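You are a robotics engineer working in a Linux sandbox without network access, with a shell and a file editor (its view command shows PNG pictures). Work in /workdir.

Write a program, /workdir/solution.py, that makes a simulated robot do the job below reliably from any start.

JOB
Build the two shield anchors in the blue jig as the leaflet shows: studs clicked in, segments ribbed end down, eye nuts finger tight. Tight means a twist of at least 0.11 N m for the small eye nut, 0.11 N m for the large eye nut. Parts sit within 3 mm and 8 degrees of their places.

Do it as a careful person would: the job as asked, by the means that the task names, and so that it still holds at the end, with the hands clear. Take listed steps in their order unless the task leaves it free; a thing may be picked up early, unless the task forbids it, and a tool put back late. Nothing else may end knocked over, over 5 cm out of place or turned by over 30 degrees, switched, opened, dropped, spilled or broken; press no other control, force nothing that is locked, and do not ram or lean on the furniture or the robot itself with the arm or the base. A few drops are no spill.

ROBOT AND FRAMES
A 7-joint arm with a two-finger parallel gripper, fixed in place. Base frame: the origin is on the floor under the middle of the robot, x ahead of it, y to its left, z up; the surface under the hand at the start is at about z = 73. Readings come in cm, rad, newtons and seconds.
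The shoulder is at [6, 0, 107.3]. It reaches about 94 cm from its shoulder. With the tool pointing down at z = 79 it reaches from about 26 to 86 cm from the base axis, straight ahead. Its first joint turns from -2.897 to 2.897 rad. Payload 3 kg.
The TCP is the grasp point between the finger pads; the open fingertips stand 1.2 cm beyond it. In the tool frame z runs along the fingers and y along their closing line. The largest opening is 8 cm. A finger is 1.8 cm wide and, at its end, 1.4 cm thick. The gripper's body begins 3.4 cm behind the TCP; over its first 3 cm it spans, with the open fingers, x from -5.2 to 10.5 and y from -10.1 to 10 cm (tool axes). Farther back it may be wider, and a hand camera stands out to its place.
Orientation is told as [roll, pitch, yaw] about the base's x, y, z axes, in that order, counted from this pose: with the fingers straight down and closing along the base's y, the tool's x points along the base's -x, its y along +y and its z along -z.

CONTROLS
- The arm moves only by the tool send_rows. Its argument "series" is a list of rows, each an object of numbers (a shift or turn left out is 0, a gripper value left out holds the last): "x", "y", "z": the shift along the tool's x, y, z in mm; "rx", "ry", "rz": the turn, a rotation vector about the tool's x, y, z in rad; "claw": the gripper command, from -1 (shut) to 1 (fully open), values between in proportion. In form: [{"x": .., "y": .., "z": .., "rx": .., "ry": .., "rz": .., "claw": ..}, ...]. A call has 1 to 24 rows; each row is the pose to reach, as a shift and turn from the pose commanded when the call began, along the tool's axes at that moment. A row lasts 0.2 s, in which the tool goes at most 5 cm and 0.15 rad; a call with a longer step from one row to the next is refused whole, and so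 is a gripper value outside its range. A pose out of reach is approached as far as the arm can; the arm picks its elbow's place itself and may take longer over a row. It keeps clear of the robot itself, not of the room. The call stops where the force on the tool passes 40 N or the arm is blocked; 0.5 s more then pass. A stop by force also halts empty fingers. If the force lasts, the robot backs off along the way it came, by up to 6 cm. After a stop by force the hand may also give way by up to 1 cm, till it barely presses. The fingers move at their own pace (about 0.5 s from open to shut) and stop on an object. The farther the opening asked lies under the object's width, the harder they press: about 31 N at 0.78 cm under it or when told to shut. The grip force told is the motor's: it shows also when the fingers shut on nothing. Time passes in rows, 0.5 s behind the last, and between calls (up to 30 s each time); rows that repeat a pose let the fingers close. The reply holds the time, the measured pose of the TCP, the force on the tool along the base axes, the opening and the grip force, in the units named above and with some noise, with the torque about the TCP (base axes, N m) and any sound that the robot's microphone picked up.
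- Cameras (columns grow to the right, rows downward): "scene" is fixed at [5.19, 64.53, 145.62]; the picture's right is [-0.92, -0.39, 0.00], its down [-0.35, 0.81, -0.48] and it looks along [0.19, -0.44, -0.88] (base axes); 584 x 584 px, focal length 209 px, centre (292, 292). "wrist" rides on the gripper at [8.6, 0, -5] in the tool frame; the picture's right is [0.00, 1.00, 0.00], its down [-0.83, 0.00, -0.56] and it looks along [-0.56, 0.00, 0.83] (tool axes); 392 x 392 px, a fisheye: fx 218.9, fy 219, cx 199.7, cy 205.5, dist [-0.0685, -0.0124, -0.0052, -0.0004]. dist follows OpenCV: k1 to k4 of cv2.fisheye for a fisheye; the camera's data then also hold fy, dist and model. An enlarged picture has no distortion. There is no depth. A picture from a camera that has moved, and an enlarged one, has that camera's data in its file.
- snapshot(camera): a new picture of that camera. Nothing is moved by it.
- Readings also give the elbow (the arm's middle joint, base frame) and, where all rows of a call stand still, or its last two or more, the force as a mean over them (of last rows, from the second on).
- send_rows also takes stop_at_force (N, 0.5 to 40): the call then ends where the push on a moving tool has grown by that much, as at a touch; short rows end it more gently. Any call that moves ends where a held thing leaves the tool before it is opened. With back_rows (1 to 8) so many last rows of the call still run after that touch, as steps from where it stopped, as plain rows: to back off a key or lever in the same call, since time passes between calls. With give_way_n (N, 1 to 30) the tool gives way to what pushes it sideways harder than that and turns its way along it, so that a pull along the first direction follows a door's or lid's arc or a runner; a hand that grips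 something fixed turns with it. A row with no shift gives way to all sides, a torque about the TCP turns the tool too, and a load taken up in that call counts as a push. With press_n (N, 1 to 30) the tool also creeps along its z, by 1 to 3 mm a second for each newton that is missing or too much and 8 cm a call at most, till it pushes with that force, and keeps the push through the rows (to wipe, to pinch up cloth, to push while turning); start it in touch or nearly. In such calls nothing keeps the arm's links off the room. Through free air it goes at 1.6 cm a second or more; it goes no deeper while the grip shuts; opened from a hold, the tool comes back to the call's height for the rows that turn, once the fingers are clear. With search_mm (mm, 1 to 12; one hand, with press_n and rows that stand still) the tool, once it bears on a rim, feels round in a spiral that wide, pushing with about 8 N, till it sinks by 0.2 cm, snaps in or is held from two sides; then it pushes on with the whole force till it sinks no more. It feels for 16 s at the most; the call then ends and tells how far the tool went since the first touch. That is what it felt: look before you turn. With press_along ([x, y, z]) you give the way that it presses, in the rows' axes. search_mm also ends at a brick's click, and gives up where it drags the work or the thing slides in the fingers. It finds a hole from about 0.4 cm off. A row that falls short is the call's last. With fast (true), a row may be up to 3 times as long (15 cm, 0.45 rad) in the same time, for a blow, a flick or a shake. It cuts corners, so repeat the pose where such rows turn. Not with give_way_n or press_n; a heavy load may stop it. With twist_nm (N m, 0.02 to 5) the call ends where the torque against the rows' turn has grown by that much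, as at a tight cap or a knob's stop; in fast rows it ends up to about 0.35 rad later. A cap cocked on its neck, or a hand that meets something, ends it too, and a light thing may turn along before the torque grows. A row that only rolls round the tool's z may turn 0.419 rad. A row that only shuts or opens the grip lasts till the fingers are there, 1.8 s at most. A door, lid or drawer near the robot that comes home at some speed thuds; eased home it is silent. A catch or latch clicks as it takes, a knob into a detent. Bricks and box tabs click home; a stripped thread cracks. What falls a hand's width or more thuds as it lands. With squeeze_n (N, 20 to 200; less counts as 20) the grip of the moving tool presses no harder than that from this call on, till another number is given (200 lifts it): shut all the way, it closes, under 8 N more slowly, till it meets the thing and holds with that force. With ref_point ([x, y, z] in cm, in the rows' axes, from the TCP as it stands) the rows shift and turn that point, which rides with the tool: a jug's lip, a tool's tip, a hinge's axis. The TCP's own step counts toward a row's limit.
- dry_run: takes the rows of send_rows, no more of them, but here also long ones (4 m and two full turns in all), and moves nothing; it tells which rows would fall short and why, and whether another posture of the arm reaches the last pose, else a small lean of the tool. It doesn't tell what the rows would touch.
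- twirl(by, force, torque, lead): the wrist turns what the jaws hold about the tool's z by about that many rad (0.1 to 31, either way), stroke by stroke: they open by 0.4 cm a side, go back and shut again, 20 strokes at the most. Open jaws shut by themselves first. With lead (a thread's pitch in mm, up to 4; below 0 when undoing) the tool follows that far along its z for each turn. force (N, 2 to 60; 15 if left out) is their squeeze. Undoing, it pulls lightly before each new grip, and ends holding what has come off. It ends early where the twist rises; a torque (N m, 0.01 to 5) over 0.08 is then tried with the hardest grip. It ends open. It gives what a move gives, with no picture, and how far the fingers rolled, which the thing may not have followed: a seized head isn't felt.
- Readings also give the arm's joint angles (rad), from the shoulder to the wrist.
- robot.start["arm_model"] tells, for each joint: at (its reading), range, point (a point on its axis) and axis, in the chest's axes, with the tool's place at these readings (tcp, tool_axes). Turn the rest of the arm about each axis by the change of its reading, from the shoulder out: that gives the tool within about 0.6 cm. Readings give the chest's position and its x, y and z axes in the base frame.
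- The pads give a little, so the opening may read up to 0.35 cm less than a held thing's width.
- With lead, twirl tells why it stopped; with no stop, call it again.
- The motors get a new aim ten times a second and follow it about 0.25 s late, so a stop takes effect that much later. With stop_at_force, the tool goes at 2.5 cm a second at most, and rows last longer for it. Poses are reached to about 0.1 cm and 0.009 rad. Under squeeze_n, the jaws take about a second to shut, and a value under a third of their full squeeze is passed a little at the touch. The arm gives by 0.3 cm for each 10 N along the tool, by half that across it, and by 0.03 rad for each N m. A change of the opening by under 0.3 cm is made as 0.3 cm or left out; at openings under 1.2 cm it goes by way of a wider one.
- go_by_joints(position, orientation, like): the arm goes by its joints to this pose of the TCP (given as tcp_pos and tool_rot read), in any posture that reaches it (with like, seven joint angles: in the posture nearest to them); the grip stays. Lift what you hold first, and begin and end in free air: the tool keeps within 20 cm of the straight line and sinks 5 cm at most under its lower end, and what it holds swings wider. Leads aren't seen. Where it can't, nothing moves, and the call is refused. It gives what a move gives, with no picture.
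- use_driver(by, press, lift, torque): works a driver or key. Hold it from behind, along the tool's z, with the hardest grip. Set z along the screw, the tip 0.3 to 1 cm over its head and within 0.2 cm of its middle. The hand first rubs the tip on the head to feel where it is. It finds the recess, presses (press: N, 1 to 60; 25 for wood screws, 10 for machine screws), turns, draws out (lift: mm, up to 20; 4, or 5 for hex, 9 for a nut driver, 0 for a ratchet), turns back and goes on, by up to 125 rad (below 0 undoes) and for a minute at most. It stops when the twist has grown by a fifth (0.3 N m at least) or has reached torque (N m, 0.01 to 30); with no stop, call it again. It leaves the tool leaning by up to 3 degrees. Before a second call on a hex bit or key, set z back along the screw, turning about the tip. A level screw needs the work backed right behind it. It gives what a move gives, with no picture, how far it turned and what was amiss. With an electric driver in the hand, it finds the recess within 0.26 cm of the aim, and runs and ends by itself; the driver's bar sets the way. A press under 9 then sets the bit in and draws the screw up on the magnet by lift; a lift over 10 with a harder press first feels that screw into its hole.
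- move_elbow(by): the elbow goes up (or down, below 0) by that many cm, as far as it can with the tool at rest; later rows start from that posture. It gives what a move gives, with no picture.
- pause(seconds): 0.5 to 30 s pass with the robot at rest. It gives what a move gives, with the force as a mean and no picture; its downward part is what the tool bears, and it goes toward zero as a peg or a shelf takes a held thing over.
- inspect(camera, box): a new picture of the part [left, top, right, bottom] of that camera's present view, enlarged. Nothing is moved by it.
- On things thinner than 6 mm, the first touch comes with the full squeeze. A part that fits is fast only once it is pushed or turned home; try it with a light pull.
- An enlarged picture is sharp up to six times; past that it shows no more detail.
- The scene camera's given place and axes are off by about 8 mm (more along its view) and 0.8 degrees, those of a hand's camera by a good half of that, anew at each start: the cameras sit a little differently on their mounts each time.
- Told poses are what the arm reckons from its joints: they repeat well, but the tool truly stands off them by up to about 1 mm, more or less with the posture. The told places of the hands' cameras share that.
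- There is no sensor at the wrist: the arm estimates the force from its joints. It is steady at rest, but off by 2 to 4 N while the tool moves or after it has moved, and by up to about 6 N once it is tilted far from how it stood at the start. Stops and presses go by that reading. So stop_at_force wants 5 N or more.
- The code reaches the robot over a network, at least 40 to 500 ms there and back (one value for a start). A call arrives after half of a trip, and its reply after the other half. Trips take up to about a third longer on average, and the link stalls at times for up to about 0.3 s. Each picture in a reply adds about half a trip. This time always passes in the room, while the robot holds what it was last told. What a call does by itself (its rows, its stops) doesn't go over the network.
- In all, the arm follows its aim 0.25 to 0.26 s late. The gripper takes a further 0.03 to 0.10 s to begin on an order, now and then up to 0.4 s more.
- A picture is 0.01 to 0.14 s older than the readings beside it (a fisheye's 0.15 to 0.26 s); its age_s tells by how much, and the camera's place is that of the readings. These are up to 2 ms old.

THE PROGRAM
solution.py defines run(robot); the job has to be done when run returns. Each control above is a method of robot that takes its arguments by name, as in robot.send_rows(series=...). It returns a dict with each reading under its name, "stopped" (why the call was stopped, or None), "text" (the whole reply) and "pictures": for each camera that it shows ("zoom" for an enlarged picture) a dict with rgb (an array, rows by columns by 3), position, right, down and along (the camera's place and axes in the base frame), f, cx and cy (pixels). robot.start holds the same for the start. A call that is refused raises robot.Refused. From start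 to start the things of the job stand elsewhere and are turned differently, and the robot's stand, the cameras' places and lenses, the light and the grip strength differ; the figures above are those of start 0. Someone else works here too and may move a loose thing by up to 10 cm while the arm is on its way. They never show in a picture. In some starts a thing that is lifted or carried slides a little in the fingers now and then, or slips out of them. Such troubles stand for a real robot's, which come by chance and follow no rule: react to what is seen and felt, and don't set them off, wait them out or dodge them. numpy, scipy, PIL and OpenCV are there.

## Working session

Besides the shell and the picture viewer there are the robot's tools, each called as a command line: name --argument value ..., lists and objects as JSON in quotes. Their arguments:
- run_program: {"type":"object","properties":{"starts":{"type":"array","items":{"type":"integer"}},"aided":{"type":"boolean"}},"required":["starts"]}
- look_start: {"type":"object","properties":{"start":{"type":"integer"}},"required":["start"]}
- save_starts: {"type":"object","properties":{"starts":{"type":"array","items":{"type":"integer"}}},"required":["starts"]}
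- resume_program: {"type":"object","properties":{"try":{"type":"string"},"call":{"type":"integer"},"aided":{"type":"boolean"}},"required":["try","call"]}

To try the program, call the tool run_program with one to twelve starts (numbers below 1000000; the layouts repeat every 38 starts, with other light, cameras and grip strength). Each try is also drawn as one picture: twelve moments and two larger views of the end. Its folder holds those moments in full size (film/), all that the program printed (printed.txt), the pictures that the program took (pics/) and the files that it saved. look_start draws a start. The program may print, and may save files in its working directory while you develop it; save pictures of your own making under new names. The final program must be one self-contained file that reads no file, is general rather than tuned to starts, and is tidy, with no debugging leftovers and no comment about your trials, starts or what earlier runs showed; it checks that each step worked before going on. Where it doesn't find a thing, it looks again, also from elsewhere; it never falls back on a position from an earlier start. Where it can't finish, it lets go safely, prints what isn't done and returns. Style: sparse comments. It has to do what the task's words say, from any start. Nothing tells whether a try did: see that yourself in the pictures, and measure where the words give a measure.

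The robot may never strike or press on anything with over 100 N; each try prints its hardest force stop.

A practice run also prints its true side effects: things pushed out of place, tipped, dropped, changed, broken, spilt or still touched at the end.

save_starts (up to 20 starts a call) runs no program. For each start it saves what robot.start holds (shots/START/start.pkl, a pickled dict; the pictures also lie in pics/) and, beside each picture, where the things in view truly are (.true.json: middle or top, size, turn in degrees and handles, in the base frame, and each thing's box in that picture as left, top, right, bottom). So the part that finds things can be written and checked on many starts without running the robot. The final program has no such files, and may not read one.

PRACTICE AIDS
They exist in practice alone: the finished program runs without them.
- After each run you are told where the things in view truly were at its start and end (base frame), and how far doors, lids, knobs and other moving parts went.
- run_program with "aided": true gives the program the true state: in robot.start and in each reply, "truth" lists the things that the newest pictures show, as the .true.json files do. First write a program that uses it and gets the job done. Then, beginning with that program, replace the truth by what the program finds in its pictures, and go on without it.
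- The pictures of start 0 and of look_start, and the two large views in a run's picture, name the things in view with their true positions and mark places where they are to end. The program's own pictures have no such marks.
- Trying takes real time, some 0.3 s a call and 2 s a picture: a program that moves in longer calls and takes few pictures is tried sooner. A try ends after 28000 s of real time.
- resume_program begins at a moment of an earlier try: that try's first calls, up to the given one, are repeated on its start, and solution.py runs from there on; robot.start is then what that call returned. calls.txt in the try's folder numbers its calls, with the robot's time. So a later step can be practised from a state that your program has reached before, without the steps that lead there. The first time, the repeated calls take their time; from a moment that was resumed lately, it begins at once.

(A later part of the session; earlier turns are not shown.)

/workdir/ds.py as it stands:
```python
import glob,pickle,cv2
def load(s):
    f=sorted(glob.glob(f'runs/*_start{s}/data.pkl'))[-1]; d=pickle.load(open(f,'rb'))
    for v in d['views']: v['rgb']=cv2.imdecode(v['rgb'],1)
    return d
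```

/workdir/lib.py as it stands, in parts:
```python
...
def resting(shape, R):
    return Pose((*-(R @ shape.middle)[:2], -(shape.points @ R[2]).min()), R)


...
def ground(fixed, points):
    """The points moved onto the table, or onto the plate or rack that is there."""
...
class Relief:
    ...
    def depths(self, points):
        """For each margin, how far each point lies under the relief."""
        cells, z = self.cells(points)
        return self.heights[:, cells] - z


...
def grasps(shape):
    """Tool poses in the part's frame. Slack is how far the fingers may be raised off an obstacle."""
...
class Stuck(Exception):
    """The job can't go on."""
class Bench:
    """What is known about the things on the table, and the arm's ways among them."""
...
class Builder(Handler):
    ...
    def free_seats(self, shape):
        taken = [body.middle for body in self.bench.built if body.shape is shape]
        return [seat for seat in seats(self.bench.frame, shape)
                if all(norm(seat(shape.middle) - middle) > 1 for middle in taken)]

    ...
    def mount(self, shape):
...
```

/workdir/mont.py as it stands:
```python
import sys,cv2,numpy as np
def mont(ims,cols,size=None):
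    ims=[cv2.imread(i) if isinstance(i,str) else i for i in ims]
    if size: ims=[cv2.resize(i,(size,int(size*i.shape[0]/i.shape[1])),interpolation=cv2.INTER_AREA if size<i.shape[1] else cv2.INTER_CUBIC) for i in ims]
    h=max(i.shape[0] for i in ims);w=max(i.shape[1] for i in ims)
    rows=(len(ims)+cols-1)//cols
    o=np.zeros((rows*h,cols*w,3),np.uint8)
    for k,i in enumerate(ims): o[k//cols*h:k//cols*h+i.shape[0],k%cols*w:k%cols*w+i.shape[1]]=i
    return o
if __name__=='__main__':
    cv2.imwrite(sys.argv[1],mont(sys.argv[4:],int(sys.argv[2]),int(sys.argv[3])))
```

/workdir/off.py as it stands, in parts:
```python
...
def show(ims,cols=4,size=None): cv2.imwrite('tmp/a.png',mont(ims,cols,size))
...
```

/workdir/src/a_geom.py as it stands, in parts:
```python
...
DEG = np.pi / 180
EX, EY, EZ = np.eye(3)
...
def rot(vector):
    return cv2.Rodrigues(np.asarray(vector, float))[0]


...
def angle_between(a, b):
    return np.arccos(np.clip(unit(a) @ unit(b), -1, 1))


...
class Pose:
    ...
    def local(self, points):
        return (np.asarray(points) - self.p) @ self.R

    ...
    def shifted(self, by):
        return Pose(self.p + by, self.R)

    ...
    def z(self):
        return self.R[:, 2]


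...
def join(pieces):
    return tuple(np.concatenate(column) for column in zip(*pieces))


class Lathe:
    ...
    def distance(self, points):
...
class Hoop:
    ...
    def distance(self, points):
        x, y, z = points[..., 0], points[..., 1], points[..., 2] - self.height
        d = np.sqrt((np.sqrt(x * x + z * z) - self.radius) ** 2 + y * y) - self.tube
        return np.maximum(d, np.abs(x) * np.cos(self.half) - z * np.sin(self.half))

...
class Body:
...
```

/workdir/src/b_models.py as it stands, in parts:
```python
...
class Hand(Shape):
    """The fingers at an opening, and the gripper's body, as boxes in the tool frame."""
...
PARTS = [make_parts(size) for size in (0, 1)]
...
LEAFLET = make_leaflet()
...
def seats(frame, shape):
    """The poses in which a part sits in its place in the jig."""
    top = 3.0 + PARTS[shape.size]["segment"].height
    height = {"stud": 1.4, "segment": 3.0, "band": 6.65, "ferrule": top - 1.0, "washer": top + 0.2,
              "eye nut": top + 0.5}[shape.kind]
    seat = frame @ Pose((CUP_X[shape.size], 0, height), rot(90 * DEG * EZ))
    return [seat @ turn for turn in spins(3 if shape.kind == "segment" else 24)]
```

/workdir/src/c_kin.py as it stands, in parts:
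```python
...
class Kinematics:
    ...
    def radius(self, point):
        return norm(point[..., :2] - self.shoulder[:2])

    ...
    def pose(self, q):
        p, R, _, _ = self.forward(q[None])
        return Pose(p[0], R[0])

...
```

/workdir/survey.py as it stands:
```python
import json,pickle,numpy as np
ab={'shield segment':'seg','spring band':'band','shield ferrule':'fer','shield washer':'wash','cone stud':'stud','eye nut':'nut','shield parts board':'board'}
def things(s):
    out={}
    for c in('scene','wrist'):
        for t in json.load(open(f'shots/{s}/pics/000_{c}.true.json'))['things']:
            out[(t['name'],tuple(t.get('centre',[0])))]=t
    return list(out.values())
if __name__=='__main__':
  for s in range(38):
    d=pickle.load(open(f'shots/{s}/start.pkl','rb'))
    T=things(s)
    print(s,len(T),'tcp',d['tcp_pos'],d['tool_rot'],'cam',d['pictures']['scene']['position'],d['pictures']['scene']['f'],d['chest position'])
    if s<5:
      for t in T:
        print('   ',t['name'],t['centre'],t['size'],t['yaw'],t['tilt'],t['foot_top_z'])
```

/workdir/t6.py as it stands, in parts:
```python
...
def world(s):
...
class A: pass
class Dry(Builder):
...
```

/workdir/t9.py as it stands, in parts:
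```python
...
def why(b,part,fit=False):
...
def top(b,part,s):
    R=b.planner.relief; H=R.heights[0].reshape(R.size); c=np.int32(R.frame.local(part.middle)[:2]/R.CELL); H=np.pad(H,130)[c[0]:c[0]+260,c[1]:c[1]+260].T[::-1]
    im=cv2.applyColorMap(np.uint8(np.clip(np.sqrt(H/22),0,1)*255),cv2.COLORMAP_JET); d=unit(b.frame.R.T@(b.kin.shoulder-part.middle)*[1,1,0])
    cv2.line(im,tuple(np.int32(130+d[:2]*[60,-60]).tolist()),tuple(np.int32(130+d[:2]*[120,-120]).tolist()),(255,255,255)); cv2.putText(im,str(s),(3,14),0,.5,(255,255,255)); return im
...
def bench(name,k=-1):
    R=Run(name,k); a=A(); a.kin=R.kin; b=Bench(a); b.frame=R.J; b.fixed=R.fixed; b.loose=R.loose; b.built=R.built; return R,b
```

```bash
cd /workdir && grep -n "" runs/038_start54/log.txt | sed -n '/RECOVER/,$p' | head -90; ls runs/038_start54 | head -60; cat t6.py off.py
```

```text
71:[384] RECOVER the small segment slipped out
72:[433] collect: missing [] cpu 59 settles 56 wrong [] [('small segment', 0.83, [54.5, 56.0, 73.6], 90)]
73:[433] RECOVER the small segment can't be gripped where it lies
74:[478] collect: missing [] cpu 69 settles 75 wrong [] [('small segment', 0.81, [54.4, 56.0, 73.6], 90)]
75:[478] RECOVER the small segment can't be gripped where it lies
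76:[523] collect: missing [] cpu 81 settles 95 wrong [] [('small segment', 0.73, [54.4, 55.9, 73.6], 91)]
77:[523] RECOVER the small segment can't be gripped where it lies
78:[568] collect: missing ['small segment'] cpu 140 settles 152 wrong [] []
79:[574]   lodged small segment 0.52 [-0.16 -0.6  -0.22] err[ 0.21  1.36 -0.18] tilt 179/3
80:[719] collect: missing [] cpu 293 settles 303 wrong [] 
81:[719] RECOVER the small segment can't be gripped where it lies
82:[764] collect: missing ['small segment'] cpu 353 settles 359 wrong [] []
83:[770]   lodged small segment 0.51 [-0.04 -0.57  0.02] err[0.33 1.39 0.06] tilt 179/3
84:[915] collect: missing [] cpu 501 settles 512 wrong [] 
85:[915] RECOVER the small segment can't be gripped where it lies
86:[960] collect: missing ['small segment'] cpu 559 settles 567 wrong [] []
87:[968]   lodged small segment 0.51 [ 0.04 -0.57  0.01] err[0.4  1.38 0.05] tilt 179/3
88:[1112] collect: missing ['small segment'] cpu 701 settles 713 wrong [] 
89:[1258] collect: missing ['small segment'] cpu 972 settles 949 wrong [] 
90:[1402] collect: missing [] cpu 1127 settles 1117 wrong [] 
91:[1402] pick large segment [25.5 16.8  4.3] cost 0.4 open 4.8 low 0 lean 15
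92:[1405]   review 0.48 0.69 [-0.21  0.01  0.  ] err[-0.17  0.03  0.04] tilt 0/0
93:[1407]   review 0.57 0.69 [ 0.09 -0.03  0.  ] err[-0.08 -0.01  0.04] tilt 0/0
94:[1411]   review 0.56 0.65 [-0.03 -0.02  0.  ] err[-0.11 -0.02  0.04] tilt 0/0
95:[1415]   held w2.72 0.69 (wide 0.70) [-0.02 -0.02 -0.03] [ 0.  1. -0.] err[-0.11 -0.01  0.05] tilt 1/0
96:[1415]   SETDOWN
97:[1417]   held w2.72 0.63 (wide 0.64) [ 0.   -0.   -0.01] [ 0. -0.  0.] err[-0.09 -0.08  0.04] tilt 0/1
98:[1419]   held w2.72 0.65 (wide 0.65) [ 0.   -0.   -0.01] [ 0. -0.  0.] err[-0.08 -0.07  0.11] tilt 0/1
99:[1422]   lower 0.03 from [ 0.02 -0.02  0.8 ] to [0.03 0.12] [-2. -1.  2.] stopped in row 6: the force on the tool changed by ['heard: snap']
100:[1425] pick small segment [29.4  5.1  3.5] cost 3.5 open 4.3 low 0 lean 21
101:[1428]   review 0.48 0.51 [-0.51  0.47  1.36] err[ 28.1  -20.11  -1.77] tilt 103/3
102:[1428]   REPLAN
103:[1428] pick small segment [28.7  5.   4.9] cost 4.2 open 3.1 low 0 lean 28
104:[1431]   review 0.48 0.47 [ 0.18 -1.22  1.08] err[ 28.28 -21.33  -0.69] tilt 125/3
105:[1431]   REPLAN
106:[1431] pick small segment [29.7  4.3  6. ] cost 6.9 open 4.3 low 1 lean 20
107:[1434]   review 0.39 0.40 [ 0.21  0.3  -0.78] err[ 28.49 -21.03  -1.47] tilt 116/3
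108:[1434]   REPLAN
109:[1434] pick small segment [29.6  4.7  5.2] cost 3.6 open 4.3 low 0 lean 18
110:[1437]   review 0.44 0.46 [ 0.01 -0.42  0.2 ] err[ 28.5  -21.45  -1.28] tilt 109/3
111:[1437]   REPLAN
calls.txt
cands.txt
d
film.png
log.txt
printed.txt
solution.py
survey_0187.pkl
survey_0210m.pkl
survey_0248m.pkl
survey_0287m.pkl
survey_0318m.pkl
survey_0349m.pkl
survey_0433.pkl
survey_0478.pkl
survey_0523.pkl
survey_0568.pkl
survey_0719.pkl
survey_0764.pkl
survey_0915.pkl
survey_0960.pkl
survey_1112.pkl
survey_1258.pkl
survey_1402.pkl
texts.txt
from off import *
from survey import things
JJ=pickle.load(open('tmp/JJ.pkl','rb'))
def world(s):
    J=Pose(*JJ[s]); T=truth_bodies(things(s)); kin=Kinematics(pickle.load(open(f'shots/{s}/start.pkl','rb')))
    fixed=[Body(JIG,J),Body(CHEST,J@Pose((-46.6,1,21.9))),Body(LEAFLET,J@Pose((0,21,.7),rot(60*DEG*EX)))]
    for z in (0,1):
        g={k:[t for t in T if t.shape is PARTS[z][k]] for k in('stud','washer')}
        if g['stud'] and g['washer']:
            a,b=g['stud'][0].pose.p,g['washer'][0].pose.p; yaw=np.arctan2(*(a-b)[1::-1])-np.arctan2(8,.5); R=rot(yaw*EZ)
            fixed.insert(1+z,Body(BOARDS[z],Pose([*(b-R@[7,0,0])[:2],73],R)))
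    return J,T,kin,fixed
class A: pass
class Dry(Builder):
    out=[]
    def pick(s,plan):
        b=s.bench; s.plan=plan; s.failed.append(plan.grasp); b.loose.remove(plan.part); b.held=centred(Body(plan.part.shape,plan.station.pose.inv()@plan.part.pose),plan.grasp.pose.p); return True
    seize=pick
    def drag(s,by):
        s.out.append('DRAG:'+s.tag()+str(by.round())); s.t=s.plan.part.pose.shifted(by); s.bench.loose.append(s.let_go())
    def carry(s,targets):
        st=s.bench.planner.put(s.bench.held,targets)
        if not st: raise Stuck('noput')
        s.t=targets[st.index]; return s.t
    def tag(s):
        p=s.plan.part; return f"{'sL'[p.shape.size]}{p.shape.kind[:3]}{s.plan.cost:.1f}"
    def set_down(s,targets):
        s.carry(targets); s.out.append('RE:'+s.tag()+str(s.bench.frame.local(s.t.p).round(1)).replace(' ',',').replace(',,',',')); s.bench.loose.append(s.let_go())
    def insert(s,*a):
        if s.plan.cost>3.5: s.out.append(s.tag())
        return True
    def lodged(s,*a): return False
    def let_go(s): p=Body(s.bench.held.shape,s.t); s.bench.held=None; return p
    def confirm(s,p): s.bench.built.append(Body(p.shape,min(s.free_seats(p.shape),key=lambda x:norm(rotvec(x.R@p.pose.R.T))))); return True
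    def tighten(s,n): pass
    def inspect(s,*a): pass
if __name__=='__main__':
  for s in map(int,sys.argv[1:]):
    J,T,kin,fixed=world(s); t=time.time(); a=A(); a.kin=kin; b=Bench(a); b.frame=J; b.fixed=fixed; b.loose=T; B=Dry(b); B.out=[]
    B.scout.find_furniture=B.scout.find_jig=B.scout.complete=lambda:0; B.recover=lambda e:(_ for _ in ()).throw(Stuck(e.args[0]))
    for S in b.missing().elements(): b.loose.append(Body(S,lay_downs(S)[0][0].shifted(next(b.planner.free_spots(1)))))
    try: B.build()
    except Stuck as e: B.out.append(f"!!{e} {[(J.local(x.middle).round()[:2].tolist(),round(kin.radius(x.middle))) for x in b.loose if x.shape.name in str(e)]} sh{J.local(kin.shoulder).round()[:2]}")
    print(s,round(time.time()-t),' '.join(B.out),flush=True)
from lib import *
import json,glob
from mont import mont
def pic(run,n,mount):
    f=glob.glob(f'runs/{run}/pics/{n:03d}_zoom.json')[0]; d=json.load(open(f)); d['rgb']=cv2.imread(f[:-4]+'png')[...,::-1].copy(); return Picture(d,mount)
def show(ims,cols=4,size=None): cv2.imwrite('tmp/a.png',mont(ims,cols,size))
from ds import load
def old(s):
    d=load(s); m,J,M=[Pose(*x) for x in pickle.load(open('tmp/cal2.pkl','rb'))[s]]; P={}
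    for v in d['views']:
        p=Picture(v,m); p.fingers=Body(Hand(v['w']),p.told@M.inv()); P.setdefault(v['tag'],[]).append(p)
    return P,J,truth_bodies(d['truth'])
def plane(p,F,xr,yr,ppc,tick=5):
    X,Y=np.meshgrid(np.arange(xr[0],xr[1],1/ppc),np.arange(yr[1],yr[0],-1/ppc)); im=p.sample(p.rgb[...,::-1].copy(),p.pixels(F(np.dstack([X,Y,0*X]))))
    for x in np.arange(np.ceil(xr[0]/tick)*tick,xr[1],tick): c=int((x-xr[0])*ppc); im[::6,c]=(0,255,0); cv2.putText(im,'%g'%x,(c,10),0,.35,(0,255,255))
    for y in np.arange(np.floor(yr[1]/tick)*tick,yr[0],-tick): c=int((yr[1]-y)*ppc); im[c,::6]=(0,255,0); cv2.putText(im,'%g'%y,(0,c),0,.35,(0,255,255))
    return im
def unpack(L):
    S=lambda k,z:{'jig':JIG,'leaflet':LEAFLET,'chest':CHEST}.get(k) or (BOARDS[z] if k=='board' else PARTS[z][k])
    return [Body(S(k,z),Pose(p,R),s) for k,z,p,R,s in L]
class Run:
    def __init__(s,name,k=0):
        s.name=name; d=s.d=pickle.load(open(sorted(glob.glob(f'runs/{name}/survey*.pkl'))[k],'rb'))
        s.fixed=unpack(d['fixed']); s.loose=unpack(d['loose']); s.built=unpack(d.get('built',[])); s.J=s.fixed[0].pose; s.T=truth_bodies(d['truth'] or []); s.mount=Pose(*d['mount']); s.tm=Pose(*d['tm']); s.looks={l['n']:l for l in d['looks']}
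        s.start=pickle.load(open(f"shots/{int(name.split('start')[1])%38}/start.pkl",'rb')); s.kin=Kinematics(s.start)
    def pic(s,n):
        p=pic(s.name,sorted(int(os.path.basename(f).split('_')[0]) for f in glob.glob(f'runs/{s.name}/pics/*zoom.json'))[list(s.looks).index(n)],s.mount); p.fingers=Body(Hand(s.looks[n]['w'] if n in s.looks else 8),p.told@s.tm.inv()); p.n=n; return p
    def tiles(s):
        ns=[n for n,l in s.looks.items() if l['r']==15]; return [s.pic(n) for n in ns if n<ns[0]+40]
```

```bash
cd /workdir && cat > t16.py <<'E'
from t9 import *
R,b=bench('038_start54',6)
p=[x for x in b.loose if x.shape.name=='small segment' and x.pose.z[2]<.5][0]
print(b.frame.local(p.middle), b.frame.R.T@p.pose.R, b.frame.local(b.kin.shoulder), b.kin.radius(p.middle))
for f in b.fixed: print(f.shape.kind,b.frame.local(f.pose.p).round(1),(b.frame.R.T@f.pose.R).round(2).tolist())
print(why(b,p))
im=top(b,p,'54')
f=cv2.imread('runs/038_start54/film.png'); print(f.shape)
cv2.imwrite('tmp/a.png',cv2.resize(im,None,fx=2.5,fy=2.5))
E
python t16.py
```

```text
[-7.457 14.111  0.547] [[-0.01  -0.67   0.743]
 [ 0.002  0.743  0.67 ]
 [-1.     0.009 -0.006]] [ -2.213 -59.778  34.231] 74.06658794162638
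jig [0. 0. 0.] [[1.0, -0.0, 0.0], [-0.0, 1.0, -0.0], [0.0, -0.0, 1.0]]
board [-28.2   0.8  -0.1] [[1.0, 0.01, 0.0], [-0.01, 1.0, -0.0], [-0.0, 0.0, 1.0]]
board [28.1 -3.9 -0. ] [[1.0, -0.0, -0.0], [0.0, 1.0, -0.0], [0.0, 0.0, 1.0]]
chest [-46.5   0.9  22. ] [[1.0, -0.0, 0.0], [0.0, 1.0, -0.0], [-0.0, 0.0, 1.0]]
leaflet [-6.4 18.8  0.7] [[0.99, 0.08, -0.13], [-0.15, 0.5, -0.85], [-0.0, 0.86, 0.51]]
{'finger': 24, 'palm': 38}
(1000, 1280, 3)
```

View /workdir/tmp/a.png

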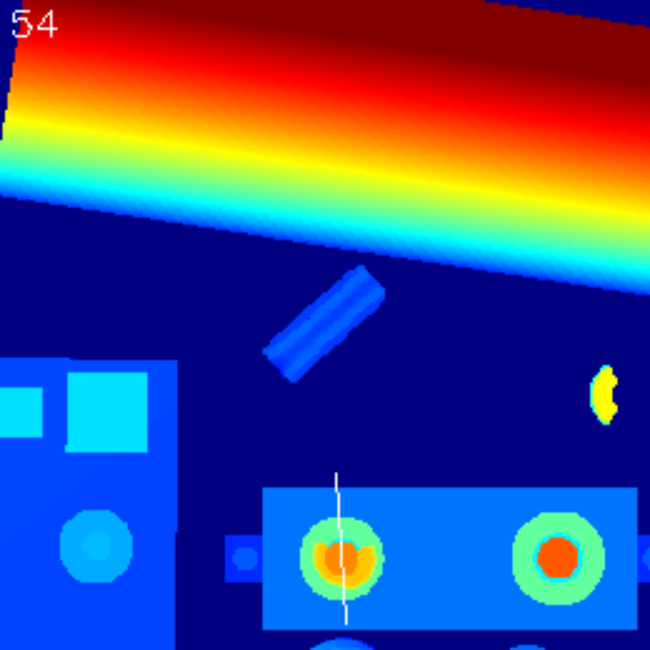

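View /workdir/runs/038_start54/film.png

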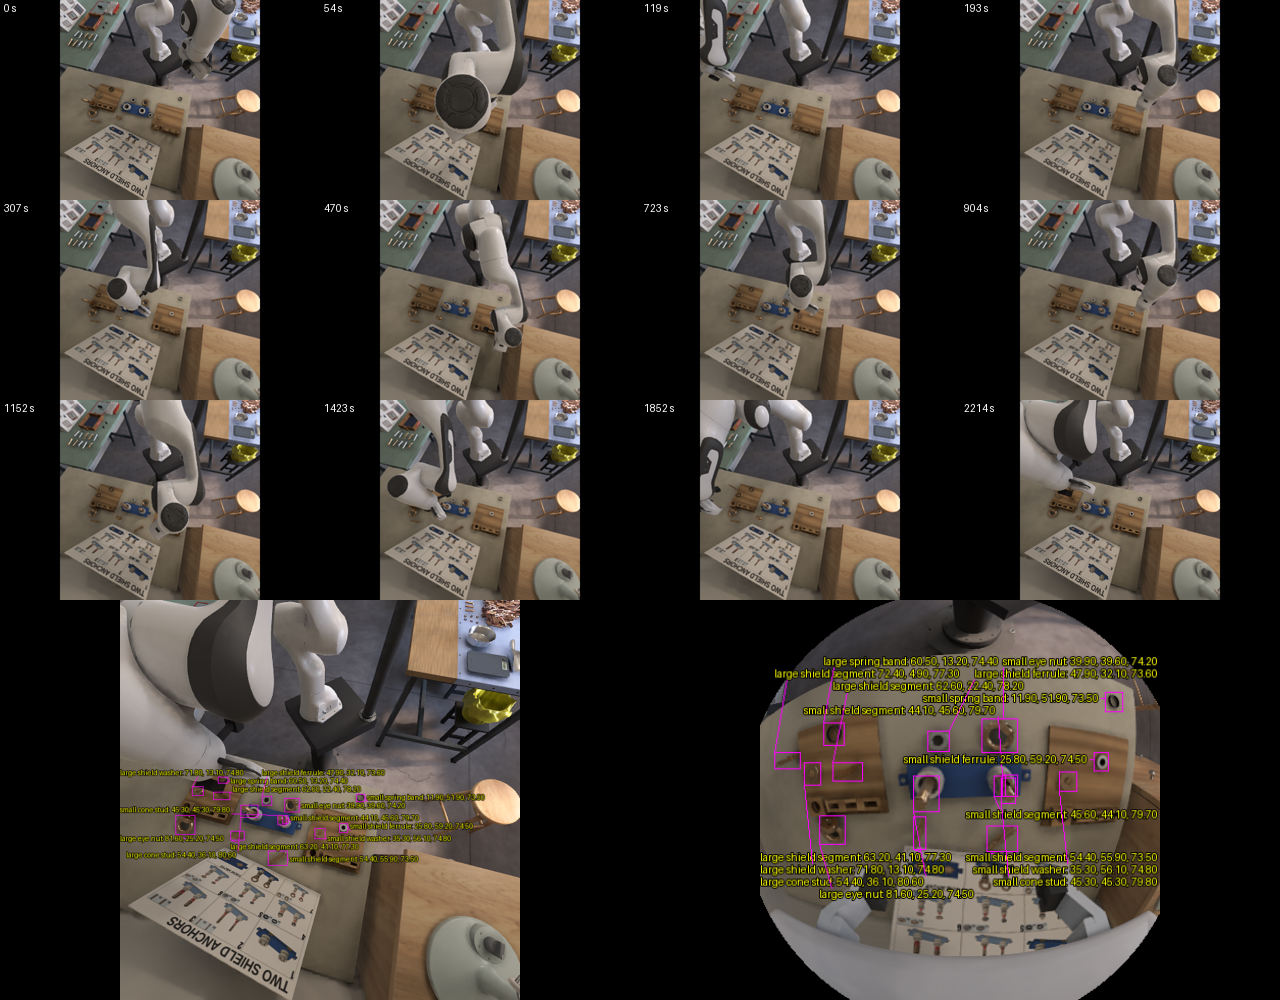

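```bash
cd /workdir && cat > t16.py <<'E'
from t9 import *
R,b=bench('038_start54',6)
p=[x for x in b.loose if x.shape.name=='small segment' and x.pose.z[2]<.5][0]
P=b.planner
for g in grasps(p.shape):
    pose=p.pose@g.pose
    if not(pose.z[2]<.1 and abs(pose.R[2,1])<.6): continue
    d=min(P.relief.depths(pose(Hand(g.width+gap).points))[0].max()+.1 for gap in(2,1.2,.8))
    if d>g.slack: continue
    pose=pose.shifted(max(d,0)*EZ); D=P.relief.depths(pose(P.PALM))[2]; k=D.argmax()
    print(g.pose.p.round(1),'lean',round(angle_between(pose.z,-EZ)/DEG),'d %.2f'%d,'palm %.1f'%D.max(),P.PALM[k].round(1),b.frame.local(pose(P.PALM[k])).round(1))
E
python t16.py; grep -c "slipped out" runs/03[58]*/log.txt; grep -h -A1 "slipped out" runs/03[58]*/log.txt | grep collect | cut -c1-170
```

```text
[0.5 0.  4.8] lean 1 d 0.27 palm 5.6 [10.7 -1.8 -4.3] [ 0.1 23.3  5.6]
[0.5 0.  4.8] lean 1 d 0.27 palm 4.1 [-2.1 10.3 -3.4] [-11.9  23.9   4.8]
[0.5 0.  4.9] lean 15 d 0.47 palm 9.6 [10.7 -1.8 -4.3] [ 0.7 23.9  2.9]
[0.5 0.  4.9] lean 15 d 0.47 palm 5.8 [-2.1 10.3 -3.4] [-11.3  24.5   4.3]
[0.5 0.  4.7] lean 15 d 0.46 palm 2.2 [  2.1 -10.3  -3.4] [-12.7  23.2   5.4]
[0.5 0.  4.7] lean 15 d 0.46 palm 2.2 [-2.1 10.3 -3.4] [-12.7  23.2   5.4]
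[0.5 0.  1.7] lean 1 d 0.25 palm 1.5 [10.7 -1.8 -4.3] [-2.2 21.3  5.6]
[0.5 0.  1.7] lean 1 d 0.25 palm 0.2 [-2.1 10.3 -3.4] [-14.2  21.8   4.8]
[0.5 0.  5.9] lean 1 d 0.27 palm 7.1 [10.7 -1.8 -4.3] [ 1.  24.1  5.6]
[0.5 0.  5.9] lean 1 d 0.27 palm 5.6 [-2.1 10.3 -3.4] [-11.1  24.6   4.8]
[0.6 0.  4.6] lean 30 d 0.59 palm 1.5 [ -3.   10.3 -12.3] [-6.3  1.2 10.7]
[0.6 0.  4.6] lean 30 d 0.59 palm 1.5 [  3.  -10.3 -12.3] [-6.3  1.2 10.7]
[0.6 0.  5. ] lean 30 d 0.60 palm 12.5 [10.7 -1.8 -4.3] [ 0.7 23.9 -0.1]
[0.6 0.  5. ] lean 30 d 0.60 palm 8.4 [-3.  10.3 -6. ] [-9.2 26.3  5.4]
[0.5 0.  1.8] lean 15 d 0.45 palm 5.3 [10.7 -1.8 -4.3] [-1.6 21.8  2.9]
[0.5 0.  1.8] lean 15 d 0.45 palm 1.8 [-2.1 10.3 -3.4] [-13.6  22.4   4.3]
[0.5 0.  6. ] lean 15 d 0.48 palm 10.7 [10.7 -1.8 -4.3] [ 1.6 24.6  2.9]
[0.5 0.  6. ] lean 15 d 0.48 palm 7.1 [-2.1 10.3 -3.4] [-10.5  25.2   4.3]
[0.5 0.  1.6] lean 15 d 0.44 palm 1.7 [ -3.   10.3 -10.2] [-6.1  1.3 10.5]
[0.5 0.  1.6] lean 15 d 0.44 palm 1.7 [  3.  -10.3 -10.2] [-6.1  1.3 10.5]
[0.5 0.  5.8] lean 15 d 0.47 palm 3.7 [  2.1 -10.3  -3.4] [-11.9  23.9   5.4]
[0.5 0.  5.8] lean 15 d 0.47 palm 3.7 [-2.1 10.3 -3.4] [-11.9  23.9   5.4]
[0.6 0.  5. ] lean 45 d 0.74 palm 12.4 [ -3.   10.3 -12.3] [-5.3 29.9  8.3]
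[0.6 0.  5. ] lean 45 d 0.74 palm 15.0 [10.7 -1.8 -8.4] [ 2.3 25.4  0. ]
[0.6 0.  4.6] lean 45 d 0.64 palm 6.3 [-3.  10.3 -9.2] [-6.2  1.3  5.9]
[0.6 0.  4.6] lean 45 d 0.64 palm 6.3 [  3.  -10.3  -9.2] [-6.2  1.3  5.9]
[0.6 0.  1.5] lean 30 d 0.57 palm 6.9 [-3.  10.3 -6. ] [-6.3  1.3  5.3]
[0.6 0.  1.5] lean 30 d 0.57 palm 6.9 [  3.  -10.3  -6. ] [-6.3  1.3  5.3]
[0.6 0.  5.7] lean 30 d 0.60 palm 1.9 [  2.1 -10.3  -3.4] [-12.7  23.2   5.7]
[0.6 0.  5.7] lean 30 d 0.60 palm 1.9 [-2.1 10.3 -3.4] [-12.7  23.2   5.7]
[0.6 0.  1.9] lean 30 d 0.58 palm 8.3 [10.7 -1.8 -4.3] [-1.6 21.9 -0.1]
[0.6 0.  1.9] lean 30 d 0.58 palm 4.4 [-3.  10.3 -6. ] [-11.5  24.3   5.4]
[0.6 0.  1.9] lean 45 d 0.62 palm 8.6 [ -3.   10.3 -12.3] [-7.6 27.8  8.2]
[0.6 0.  1.9] lean 45 d 0.62 palm 11.3 [10.7 -1.8 -8.4] [ 0.  23.3 -0.1]
[0.6 0.  1.5] lean 45 d 0.62 palm 8.5 [-3.  10.3 -6. ] [-6.9  0.7  3.7]
[0.6 0.  1.5] lean 45 d 0.62 palm 8.5 [  3.  -10.3  -6. ] [-6.9  0.7  3.7]
[0.6 0.  5.7] lean 45 d 0.65 palm 4.8 [ -3.   10.3 -11.2] [-6.5  1.   7.4]
[0.6 0.  5.7] lean 45 d 0.65 palm 4.8 [  3.  -10.3 -11.2] [-6.5  1.   7.4]
runs/035_start10/log.txt:0
runs/035_start13/log.txt:0
runs/035_start23/log.txt:0
runs/035_start28/log.txt:0
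runs/035_start3/log.txt:0
runs/035_start32/log.txt:1
runs/035_start33/log.txt:0
runs/035_start45/log.txt:0
runs/035_start5/log.txt:0
runs/035_start56/log.txt:2
runs/035_start60/log.txt:0
runs/035_start63/log.txt:2
runs/038_start11/log.txt:0
runs/038_start12/log.txt:0
runs/038_start14/log.txt:1
runs/038_start15/log.txt:0
runs/038_start17/log.txt:0
runs/038_start19/log.txt:0
runs/038_start51/log.txt:0
runs/038_start54/log.txt:1
runs/038_start58/log.txt:1
runs/038_start6/log.txt:0
runs/038_start9/log.txt:0
runs/038_start94/log.txt:0
[610] collect: missing [] cpu 66 settles 55 wrong [] [('large band', 0.86, [48.2, 51.9, 73.5], 0)]
[477] collect: missing [] cpu 76 settles 59 wrong [] [('large segment', 0.8, [84.8, 36.4, 77.4], 0), ('large segment', 0.75, [54.7, 29.6, 73.7], 90), ('large segment', 0.
[750] collect: missing [] cpu 172 settles 119 wrong [] [('large segment', 0.65, [64.6, 27.6, 77.2], 90)]
[412] collect: missing [] cpu 109 settles 117 wrong [] [('small segment', 0.78, [59.0, 12.6, 76.7], 0)]
[763] collect: missing [] cpu 230 settles 297 wrong [] [('small ferrule', 0.74, [28.7, 39.8, 73.6], 0)]
[546] collect: missing [] cpu 51 settles 23 wrong [] [('small band', 0.85, [36.4, 60.1, 73.5], 0)]
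[433] collect: missing [] cpu 59 settles 56 wrong [] [('small segment', 0.83, [54.5, 56.0, 73.6], 90)]
[388] collect: missing [] cpu 38 settles 25 wrong [] [('large segment', 0.85, [59.6, 54.3, 77.3], 0), ('large segment', 0.73, [64.3, 32.0, 78.2], 0), ('large segment', 0.
```

```bash
cd /workdir && cat > t17.py <<'E'
from t9 import *
ORDER=[(k,z) for k in PARTS[0] for z in (0,1) for _ in range(3 if k=='segment' else 1)]
def case(seed):
    g=np.random.default_rng(seed)
    while True:
        s=int(g.integers(38))
        if s in (16,18,20,25): continue
        J,T,kin,fixed=world(s)
        if len(fixed)==5 and len(T)==16: break
    fixed[-1]=Body(LEAFLET,J@Pose((g.uniform(-8,8),g.uniform(19,24),.7),rot(g.uniform(-9,9)*DEG*EZ)@rot(60*DEG*EX)))
    a=A(); a.kin=kin; b=Bench(a); b.frame=J; b.fixed=fixed; b.loose=T; B=Dry(b); B.out=[]
    n=int(g.integers(16))
    for i,(k,z) in enumerate(ORDER[:n+1]):
        S=PARTS[z][k]; c=[p for p in b.loose if p.shape is S]; p=c[g.integers(len(c))]; b.loose.remove(p)
        if i<n: b.built.append(Body(S,B.free_seats(S)[g.integers(len(B.free_seats(S)))]))
    while True:
        u=min(1,g.uniform(.1,1.5)); at=p.middle+u*(seats(J,S)[0].p-p.middle)+g.normal(0,7,3); l=J.local(at)
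        if not(-42<l[0]<55 and -23<l[1] and fixed[-1].pose.local(at*[1,1,0]+73*EZ)[2]>0): continue
        tilt,roll={'stud':[(92.5,0)],'segment':[(90,90),(88,-90)],'band':[(0,0)],'washer':[(0,0)],'ferrule':[(0,0),(180,0)],'eye nut':[(106,0)]}[k][-int(g.integers(2))]
        q=Body(S,resting(S,rot(g.uniform(0,7)*EZ)@rot(tilt*DEG*EX)@rot(roll*DEG*EZ)).shifted(ground(fixed,at[None])[0]))
        if min(o.distance(q.points+.15*EZ).min() for o in b.bodies)>0: break
    b.loose.append(q); return s,b,B,q
def attempt(b,B,q):
    B.scout.complete=lambda:0; B.recover=lambda e:(_ for _ in ()).throw(Stuck(e.args[0]))
    try:
        for _ in range(len([p for p in b.loose if p.shape is q.shape])): B.mount(q.shape)
    except Stuck as e: return False
    return True
if __name__=='__main__':
    seeds=range(int(sys.argv[2]),int(sys.argv[3])) if sys.argv[1]=='r' else map(int,sys.argv[1:]); ims=[]
    for seed in seeds:
        s,b,B,q=case(seed); t=time.time(); im=top(b,q,seed); ok=attempt(b,B,q)
        if not ok: b.loose.append(q); ims.append(im)
        print(seed,'ok' if ok else 'FAIL',s,q.shape.name,b.frame.local(q.middle).round(),round(time.time()-t),' '.join(B.out) if ok else why(b,q),flush=True)
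    if ims and sys.argv[1]!='r': show(ims,5)
E
export OMP_NUM_THREADS=1 OPENBLAS_NUM_THREADS=1; (timeout 560 python t17.py r 0 150 > tmp/mc0.txt &  timeout 560 python t17.py r 150 300 > tmp/mc1.txt; wait); cat tmp/mc0.txt tmp/mc1.txt | wc -l; grep -h FAIL tmp/mc?.txt
```

```text
300
2 FAIL 31 small segment [-28.  13.   1.] 1 {'finger': 18, 'reach': 27, 'palm': 13, 'links': 4}
11 FAIL 5 small segment [-1.  2.  2.] 1 {'finger': 52, 'palm': 10}
16 FAIL 21 small stud [-12.   5.   1.] 1 {'finger': 220}
19 FAIL 22 large segment [  6. -11.   1.] 1 {'finger': 42, 'palm': 20}
23 FAIL 1 large ferrule [-2.  3.  2.] 1 {'palm': 294, 'finger': 402}
25 FAIL 19 small segment [-0.  3.  2.] 1 {'finger': 26, 'palm': 36}
26 FAIL 32 large segment [ 8. -4.  2.] 1 {'finger': 62}
36 FAIL 14 small segment [-23. -10.   1.] 11 {'finger': 48, 'ok': 12, 'hover': 2}
43 FAIL 19 small ferrule [-4. -3.  2.] 0 {'finger': 184, 'palm': 56}
44 FAIL 4 small band [-2. -3.  2.] 1 {'palm': 322, 'finger': 374}
47 FAIL 3 large ferrule [ 1. -1.  2.] 1 {'finger': 426, 'palm': 270}
49 FAIL 1 large segment [15. 16.  1.] 1 {'finger': 42, 'palm': 20}
61 FAIL 14 small segment [-0. -2.  2.] 1 {'finger': 60, 'palm': 2}
69 FAIL 2 large band [1. 1. 2.] 1 {'finger': 424, 'palm': 272}
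70 FAIL 24 large segment [ 7. 13.  1.] 1 {'finger': 48, 'palm': 14}
74 FAIL 7 small eye nut [0. 3. 3.] 1 {'finger': 92, 'palm': 46}
75 FAIL 8 large ferrule [-4. -7.  1.] 10 {'palm': 77, 'finger': 160, 'ok': 3}
78 FAIL 27 large segment [9. 7. 1.] 1 {'finger': 56, 'palm': 6}
89 FAIL 32 large band [-3. -3.  2.] 1 {'finger': 444, 'palm': 252}
106 FAIL 37 small segment [-28.   9.   1.] 1 {'finger': 62}
107 FAIL 4 small ferrule [-2. 10.  1.] 8 {'ok': 23, 'palm': 157, 'reach': 11, 'links': 1, 'finger': 48}
108 FAIL 0 large washer [25. 16.  0.] 2 {'palm': 310, 'reach': 46, 'finger': 340}
121 FAIL 10 small ferrule [-10.  -7.   1.] 10 {'finger': 206, 'palm': 21, 'ok': 11, 'reach': 2}
127 FAIL 19 small stud [-10.  15.   1.] 1 {'finger': 178, 'palm': 42}
136 FAIL 37 small segment [ 0. -1.  2.] 1 {'finger': 62}
181 FAIL 26 small washer [-2.  2.  1.] 1 {'palm': 284, 'finger': 412}
184 FAIL 13 small stud [-8. 13.  1.] 9 {'finger': 200, 'palm': 20}
187 FAIL 21 small segment [-1. -2.  2.] 1 {'finger': 58, 'palm': 4}
188 FAIL 3 small ferrule [-0. -1.  2.] 1 {'finger': 404, 'palm': 292}
202 FAIL 7 large segment [12.  6.  1.] 1 {'finger': 50, 'palm': 12}
207 FAIL 4 small segment [-36.   9.   1.] 2 {'finger': 18, 'palm': 30, 'ok': 14}
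209 FAIL 26 small segment [ 1. -1.  2.] 1 {'finger': 50, 'palm': 12}
213 FAIL 6 small ferrule [ 3. 13.  1.] 10 {'palm': 155, 'ok': 22, 'reach': 7, 'links': 8, 'finger': 48}
215 FAIL 32 small eye nut [-1.  1.  3.] 1 {'finger': 104, 'palm': 33, 'reach': 1}
221 FAIL 13 large segment [-0. -1.  2.] 1 {'finger': 60, 'palm': 2}
226 FAIL 31 large ferrule [ 9. 14.  1.] 10 {'finger': 160, 'ok': 25, 'palm': 42, 'links': 10, 'reach': 3}
233 FAIL 3 large stud [19.  6.  1.] 1 {'finger': 220}
237 FAIL 7 large stud [38. 16.  1.] 1 {'finger': 172, 'palm': 28, 'reach': 20}
239 FAIL 31 small stud [-6.  7.  1.] 1 {'finger': 220}
241 FAIL 17 small segment [1. 7. 1.] 1 {'finger': 62}
246 FAIL 27 small segment [  0. -10.   1.] 1 {'finger': 44, 'palm': 18}
250 FAIL 15 small segment [ 1. -4.  2.] 1 {'finger': 46, 'palm': 16}
253 FAIL 22 small segment [-3. -2.  2.] 1 {'finger': 58, 'palm': 4}
263 FAIL 31 large segment [-0. -4.  2.] 1 {'finger': 46, 'palm': 16}
272 FAIL 3 large segment [-2. -3.  2.] 1 {'finger': 58, 'palm': 4}
283 FAIL 5 large ferrule [ 0. -2.  2.] 0 {'finger': 164, 'palm': 76}
288 FAIL 8 large ferrule [5. 8. 1.] 11 {'links': 10, 'palm': 110, 'finger': 108, 'reach': 1, 'hover': 1, 'ok': 10}
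295 FAIL 6 small segment [-3. -1.  2.] 1 {'finger': 60, 'palm': 2}
```

```bash
cd /workdir && cat > t18.py <<'E'
from t17 import *
ims=[]
for seed in map(int,sys.argv[1:]):
    s,b,B,q=case(seed); ims.append(top(b,q,seed)); ok=attempt(b,B,q); print(seed,ok,q.shape.name,round(angle_between(q.pose.z,EZ)/DEG),' '.join(B.out)[:400])
show(ims,5)
E
python t18.py 75 107 121 213 36 207 2 108 237 19
```

```text
75 False large ferrule 180 RE:Lfer1.0[-9.,13.,,1.2] RE:Lfer0.0[,2.,13.,,1.2] RE:Lfer0.0[36.,11.,,1.2] RE:Lfer0.0[-9.,13.,,1.2] RE:Lfer0.0[,2.,13.,,1.2] RE:Lfer0.0[36.,11.,,1.2] RE:Lfer0.0[-9.,13.,,1.2] RE:Lfer0.0[,2.,13.,,1.2] RE:Lfer0.0[36.,11.,,1.2] RE:Lfer0.0[-9.,13.,,1.2] RE:Lfer0.0[,2.,13.,,1.2] RE:Lfer0.0[36.,11.,,1.2]
107 False small ferrule 180 RE:sfer0.1[-17.,,11.,,1.2] RE:sfer0.0[,5.,13.,,1.2] RE:sfer0.0[-9.,12.,,1.2] RE:sfer0.0[,8.,13.,,1.2] RE:sfer0.0[-9.,12.,,1.2] RE:sfer0.0[,8.,13.,,1.2] RE:sfer0.0[-9.,12.,,1.2] RE:sfer0.0[,8.,13.,,1.2] RE:sfer0.0[-9.,12.,,1.2] RE:sfer0.0[,8.,13.,,1.2] RE:sfer0.0[-9.,12.,,1.2] RE:sfer0.0[,8.,13.,,1.2]
121 False small ferrule 180 RE:sfer2.3[-7.,13.,,1.2] RE:sfer0.0[,3.,13.,,1.2] RE:sfer0.0[-7.,13.,,1.2] RE:sfer0.0[,3.,13.,,1.2] RE:sfer0.0[-7.,13.,,1.2] RE:sfer0.0[,3.,13.,,1.2] RE:sfer0.0[-7.,13.,,1.2] RE:sfer0.0[,3.,13.,,1.2] RE:sfer0.0[-7.,13.,,1.2] RE:sfer0.0[,3.,13.,,1.2] RE:sfer0.0[-7.,13.,,1.2] RE:sfer0.0[,3.,13.,,1.2]
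213 False small ferrule 180 RE:sfer0.0[27.,-1.,,2.1] RE:sfer0.4[-6.,13.,,1.2] RE:sfer0.0[27.,-1.,,2.1] RE:sfer0.4[-6.,13.,,1.2] RE:sfer0.0[27.,-1.,,2.1] RE:sfer0.4[-6.,13.,,1.2] RE:sfer0.0[27.,-1.,,2.1] RE:sfer0.4[-6.,13.,,1.2] RE:sfer0.0[27.,-1.,,2.1] RE:sfer0.4[-6.,13.,,1.2] RE:sfer0.0[27.,-1.,,2.1] RE:sfer0.4[-6.,13.,,1.2]
36 False small segment 90 RE:sseg2.4[11.6,15.6,-0.5] RE:sseg2.3[24.,17.6,-0.5] RE:sseg2.3[14.,17.6,-0.5] RE:sseg2.3[24.,17.6,-0.5] RE:sseg2.3[14.,17.6,-0.5] RE:sseg2.3[24.,17.6,-0.5] RE:sseg2.3[14.,17.6,-0.5] RE:sseg2.3[24.,17.6,-0.5] RE:sseg2.3[14.,17.6,-0.5] RE:sseg2.3[24.,17.6,-0.5] RE:sseg2.3[14.,17.6,-0.5] RE:sseg2.3[24.,17.6,-0.5]
207 False small segment 88 RE:sseg1.5[-26.4,-10.,,2.4]
2 False small segment 88 
108 False large washer 0 
237 False large stud 92 
19 False large segment 90 
```

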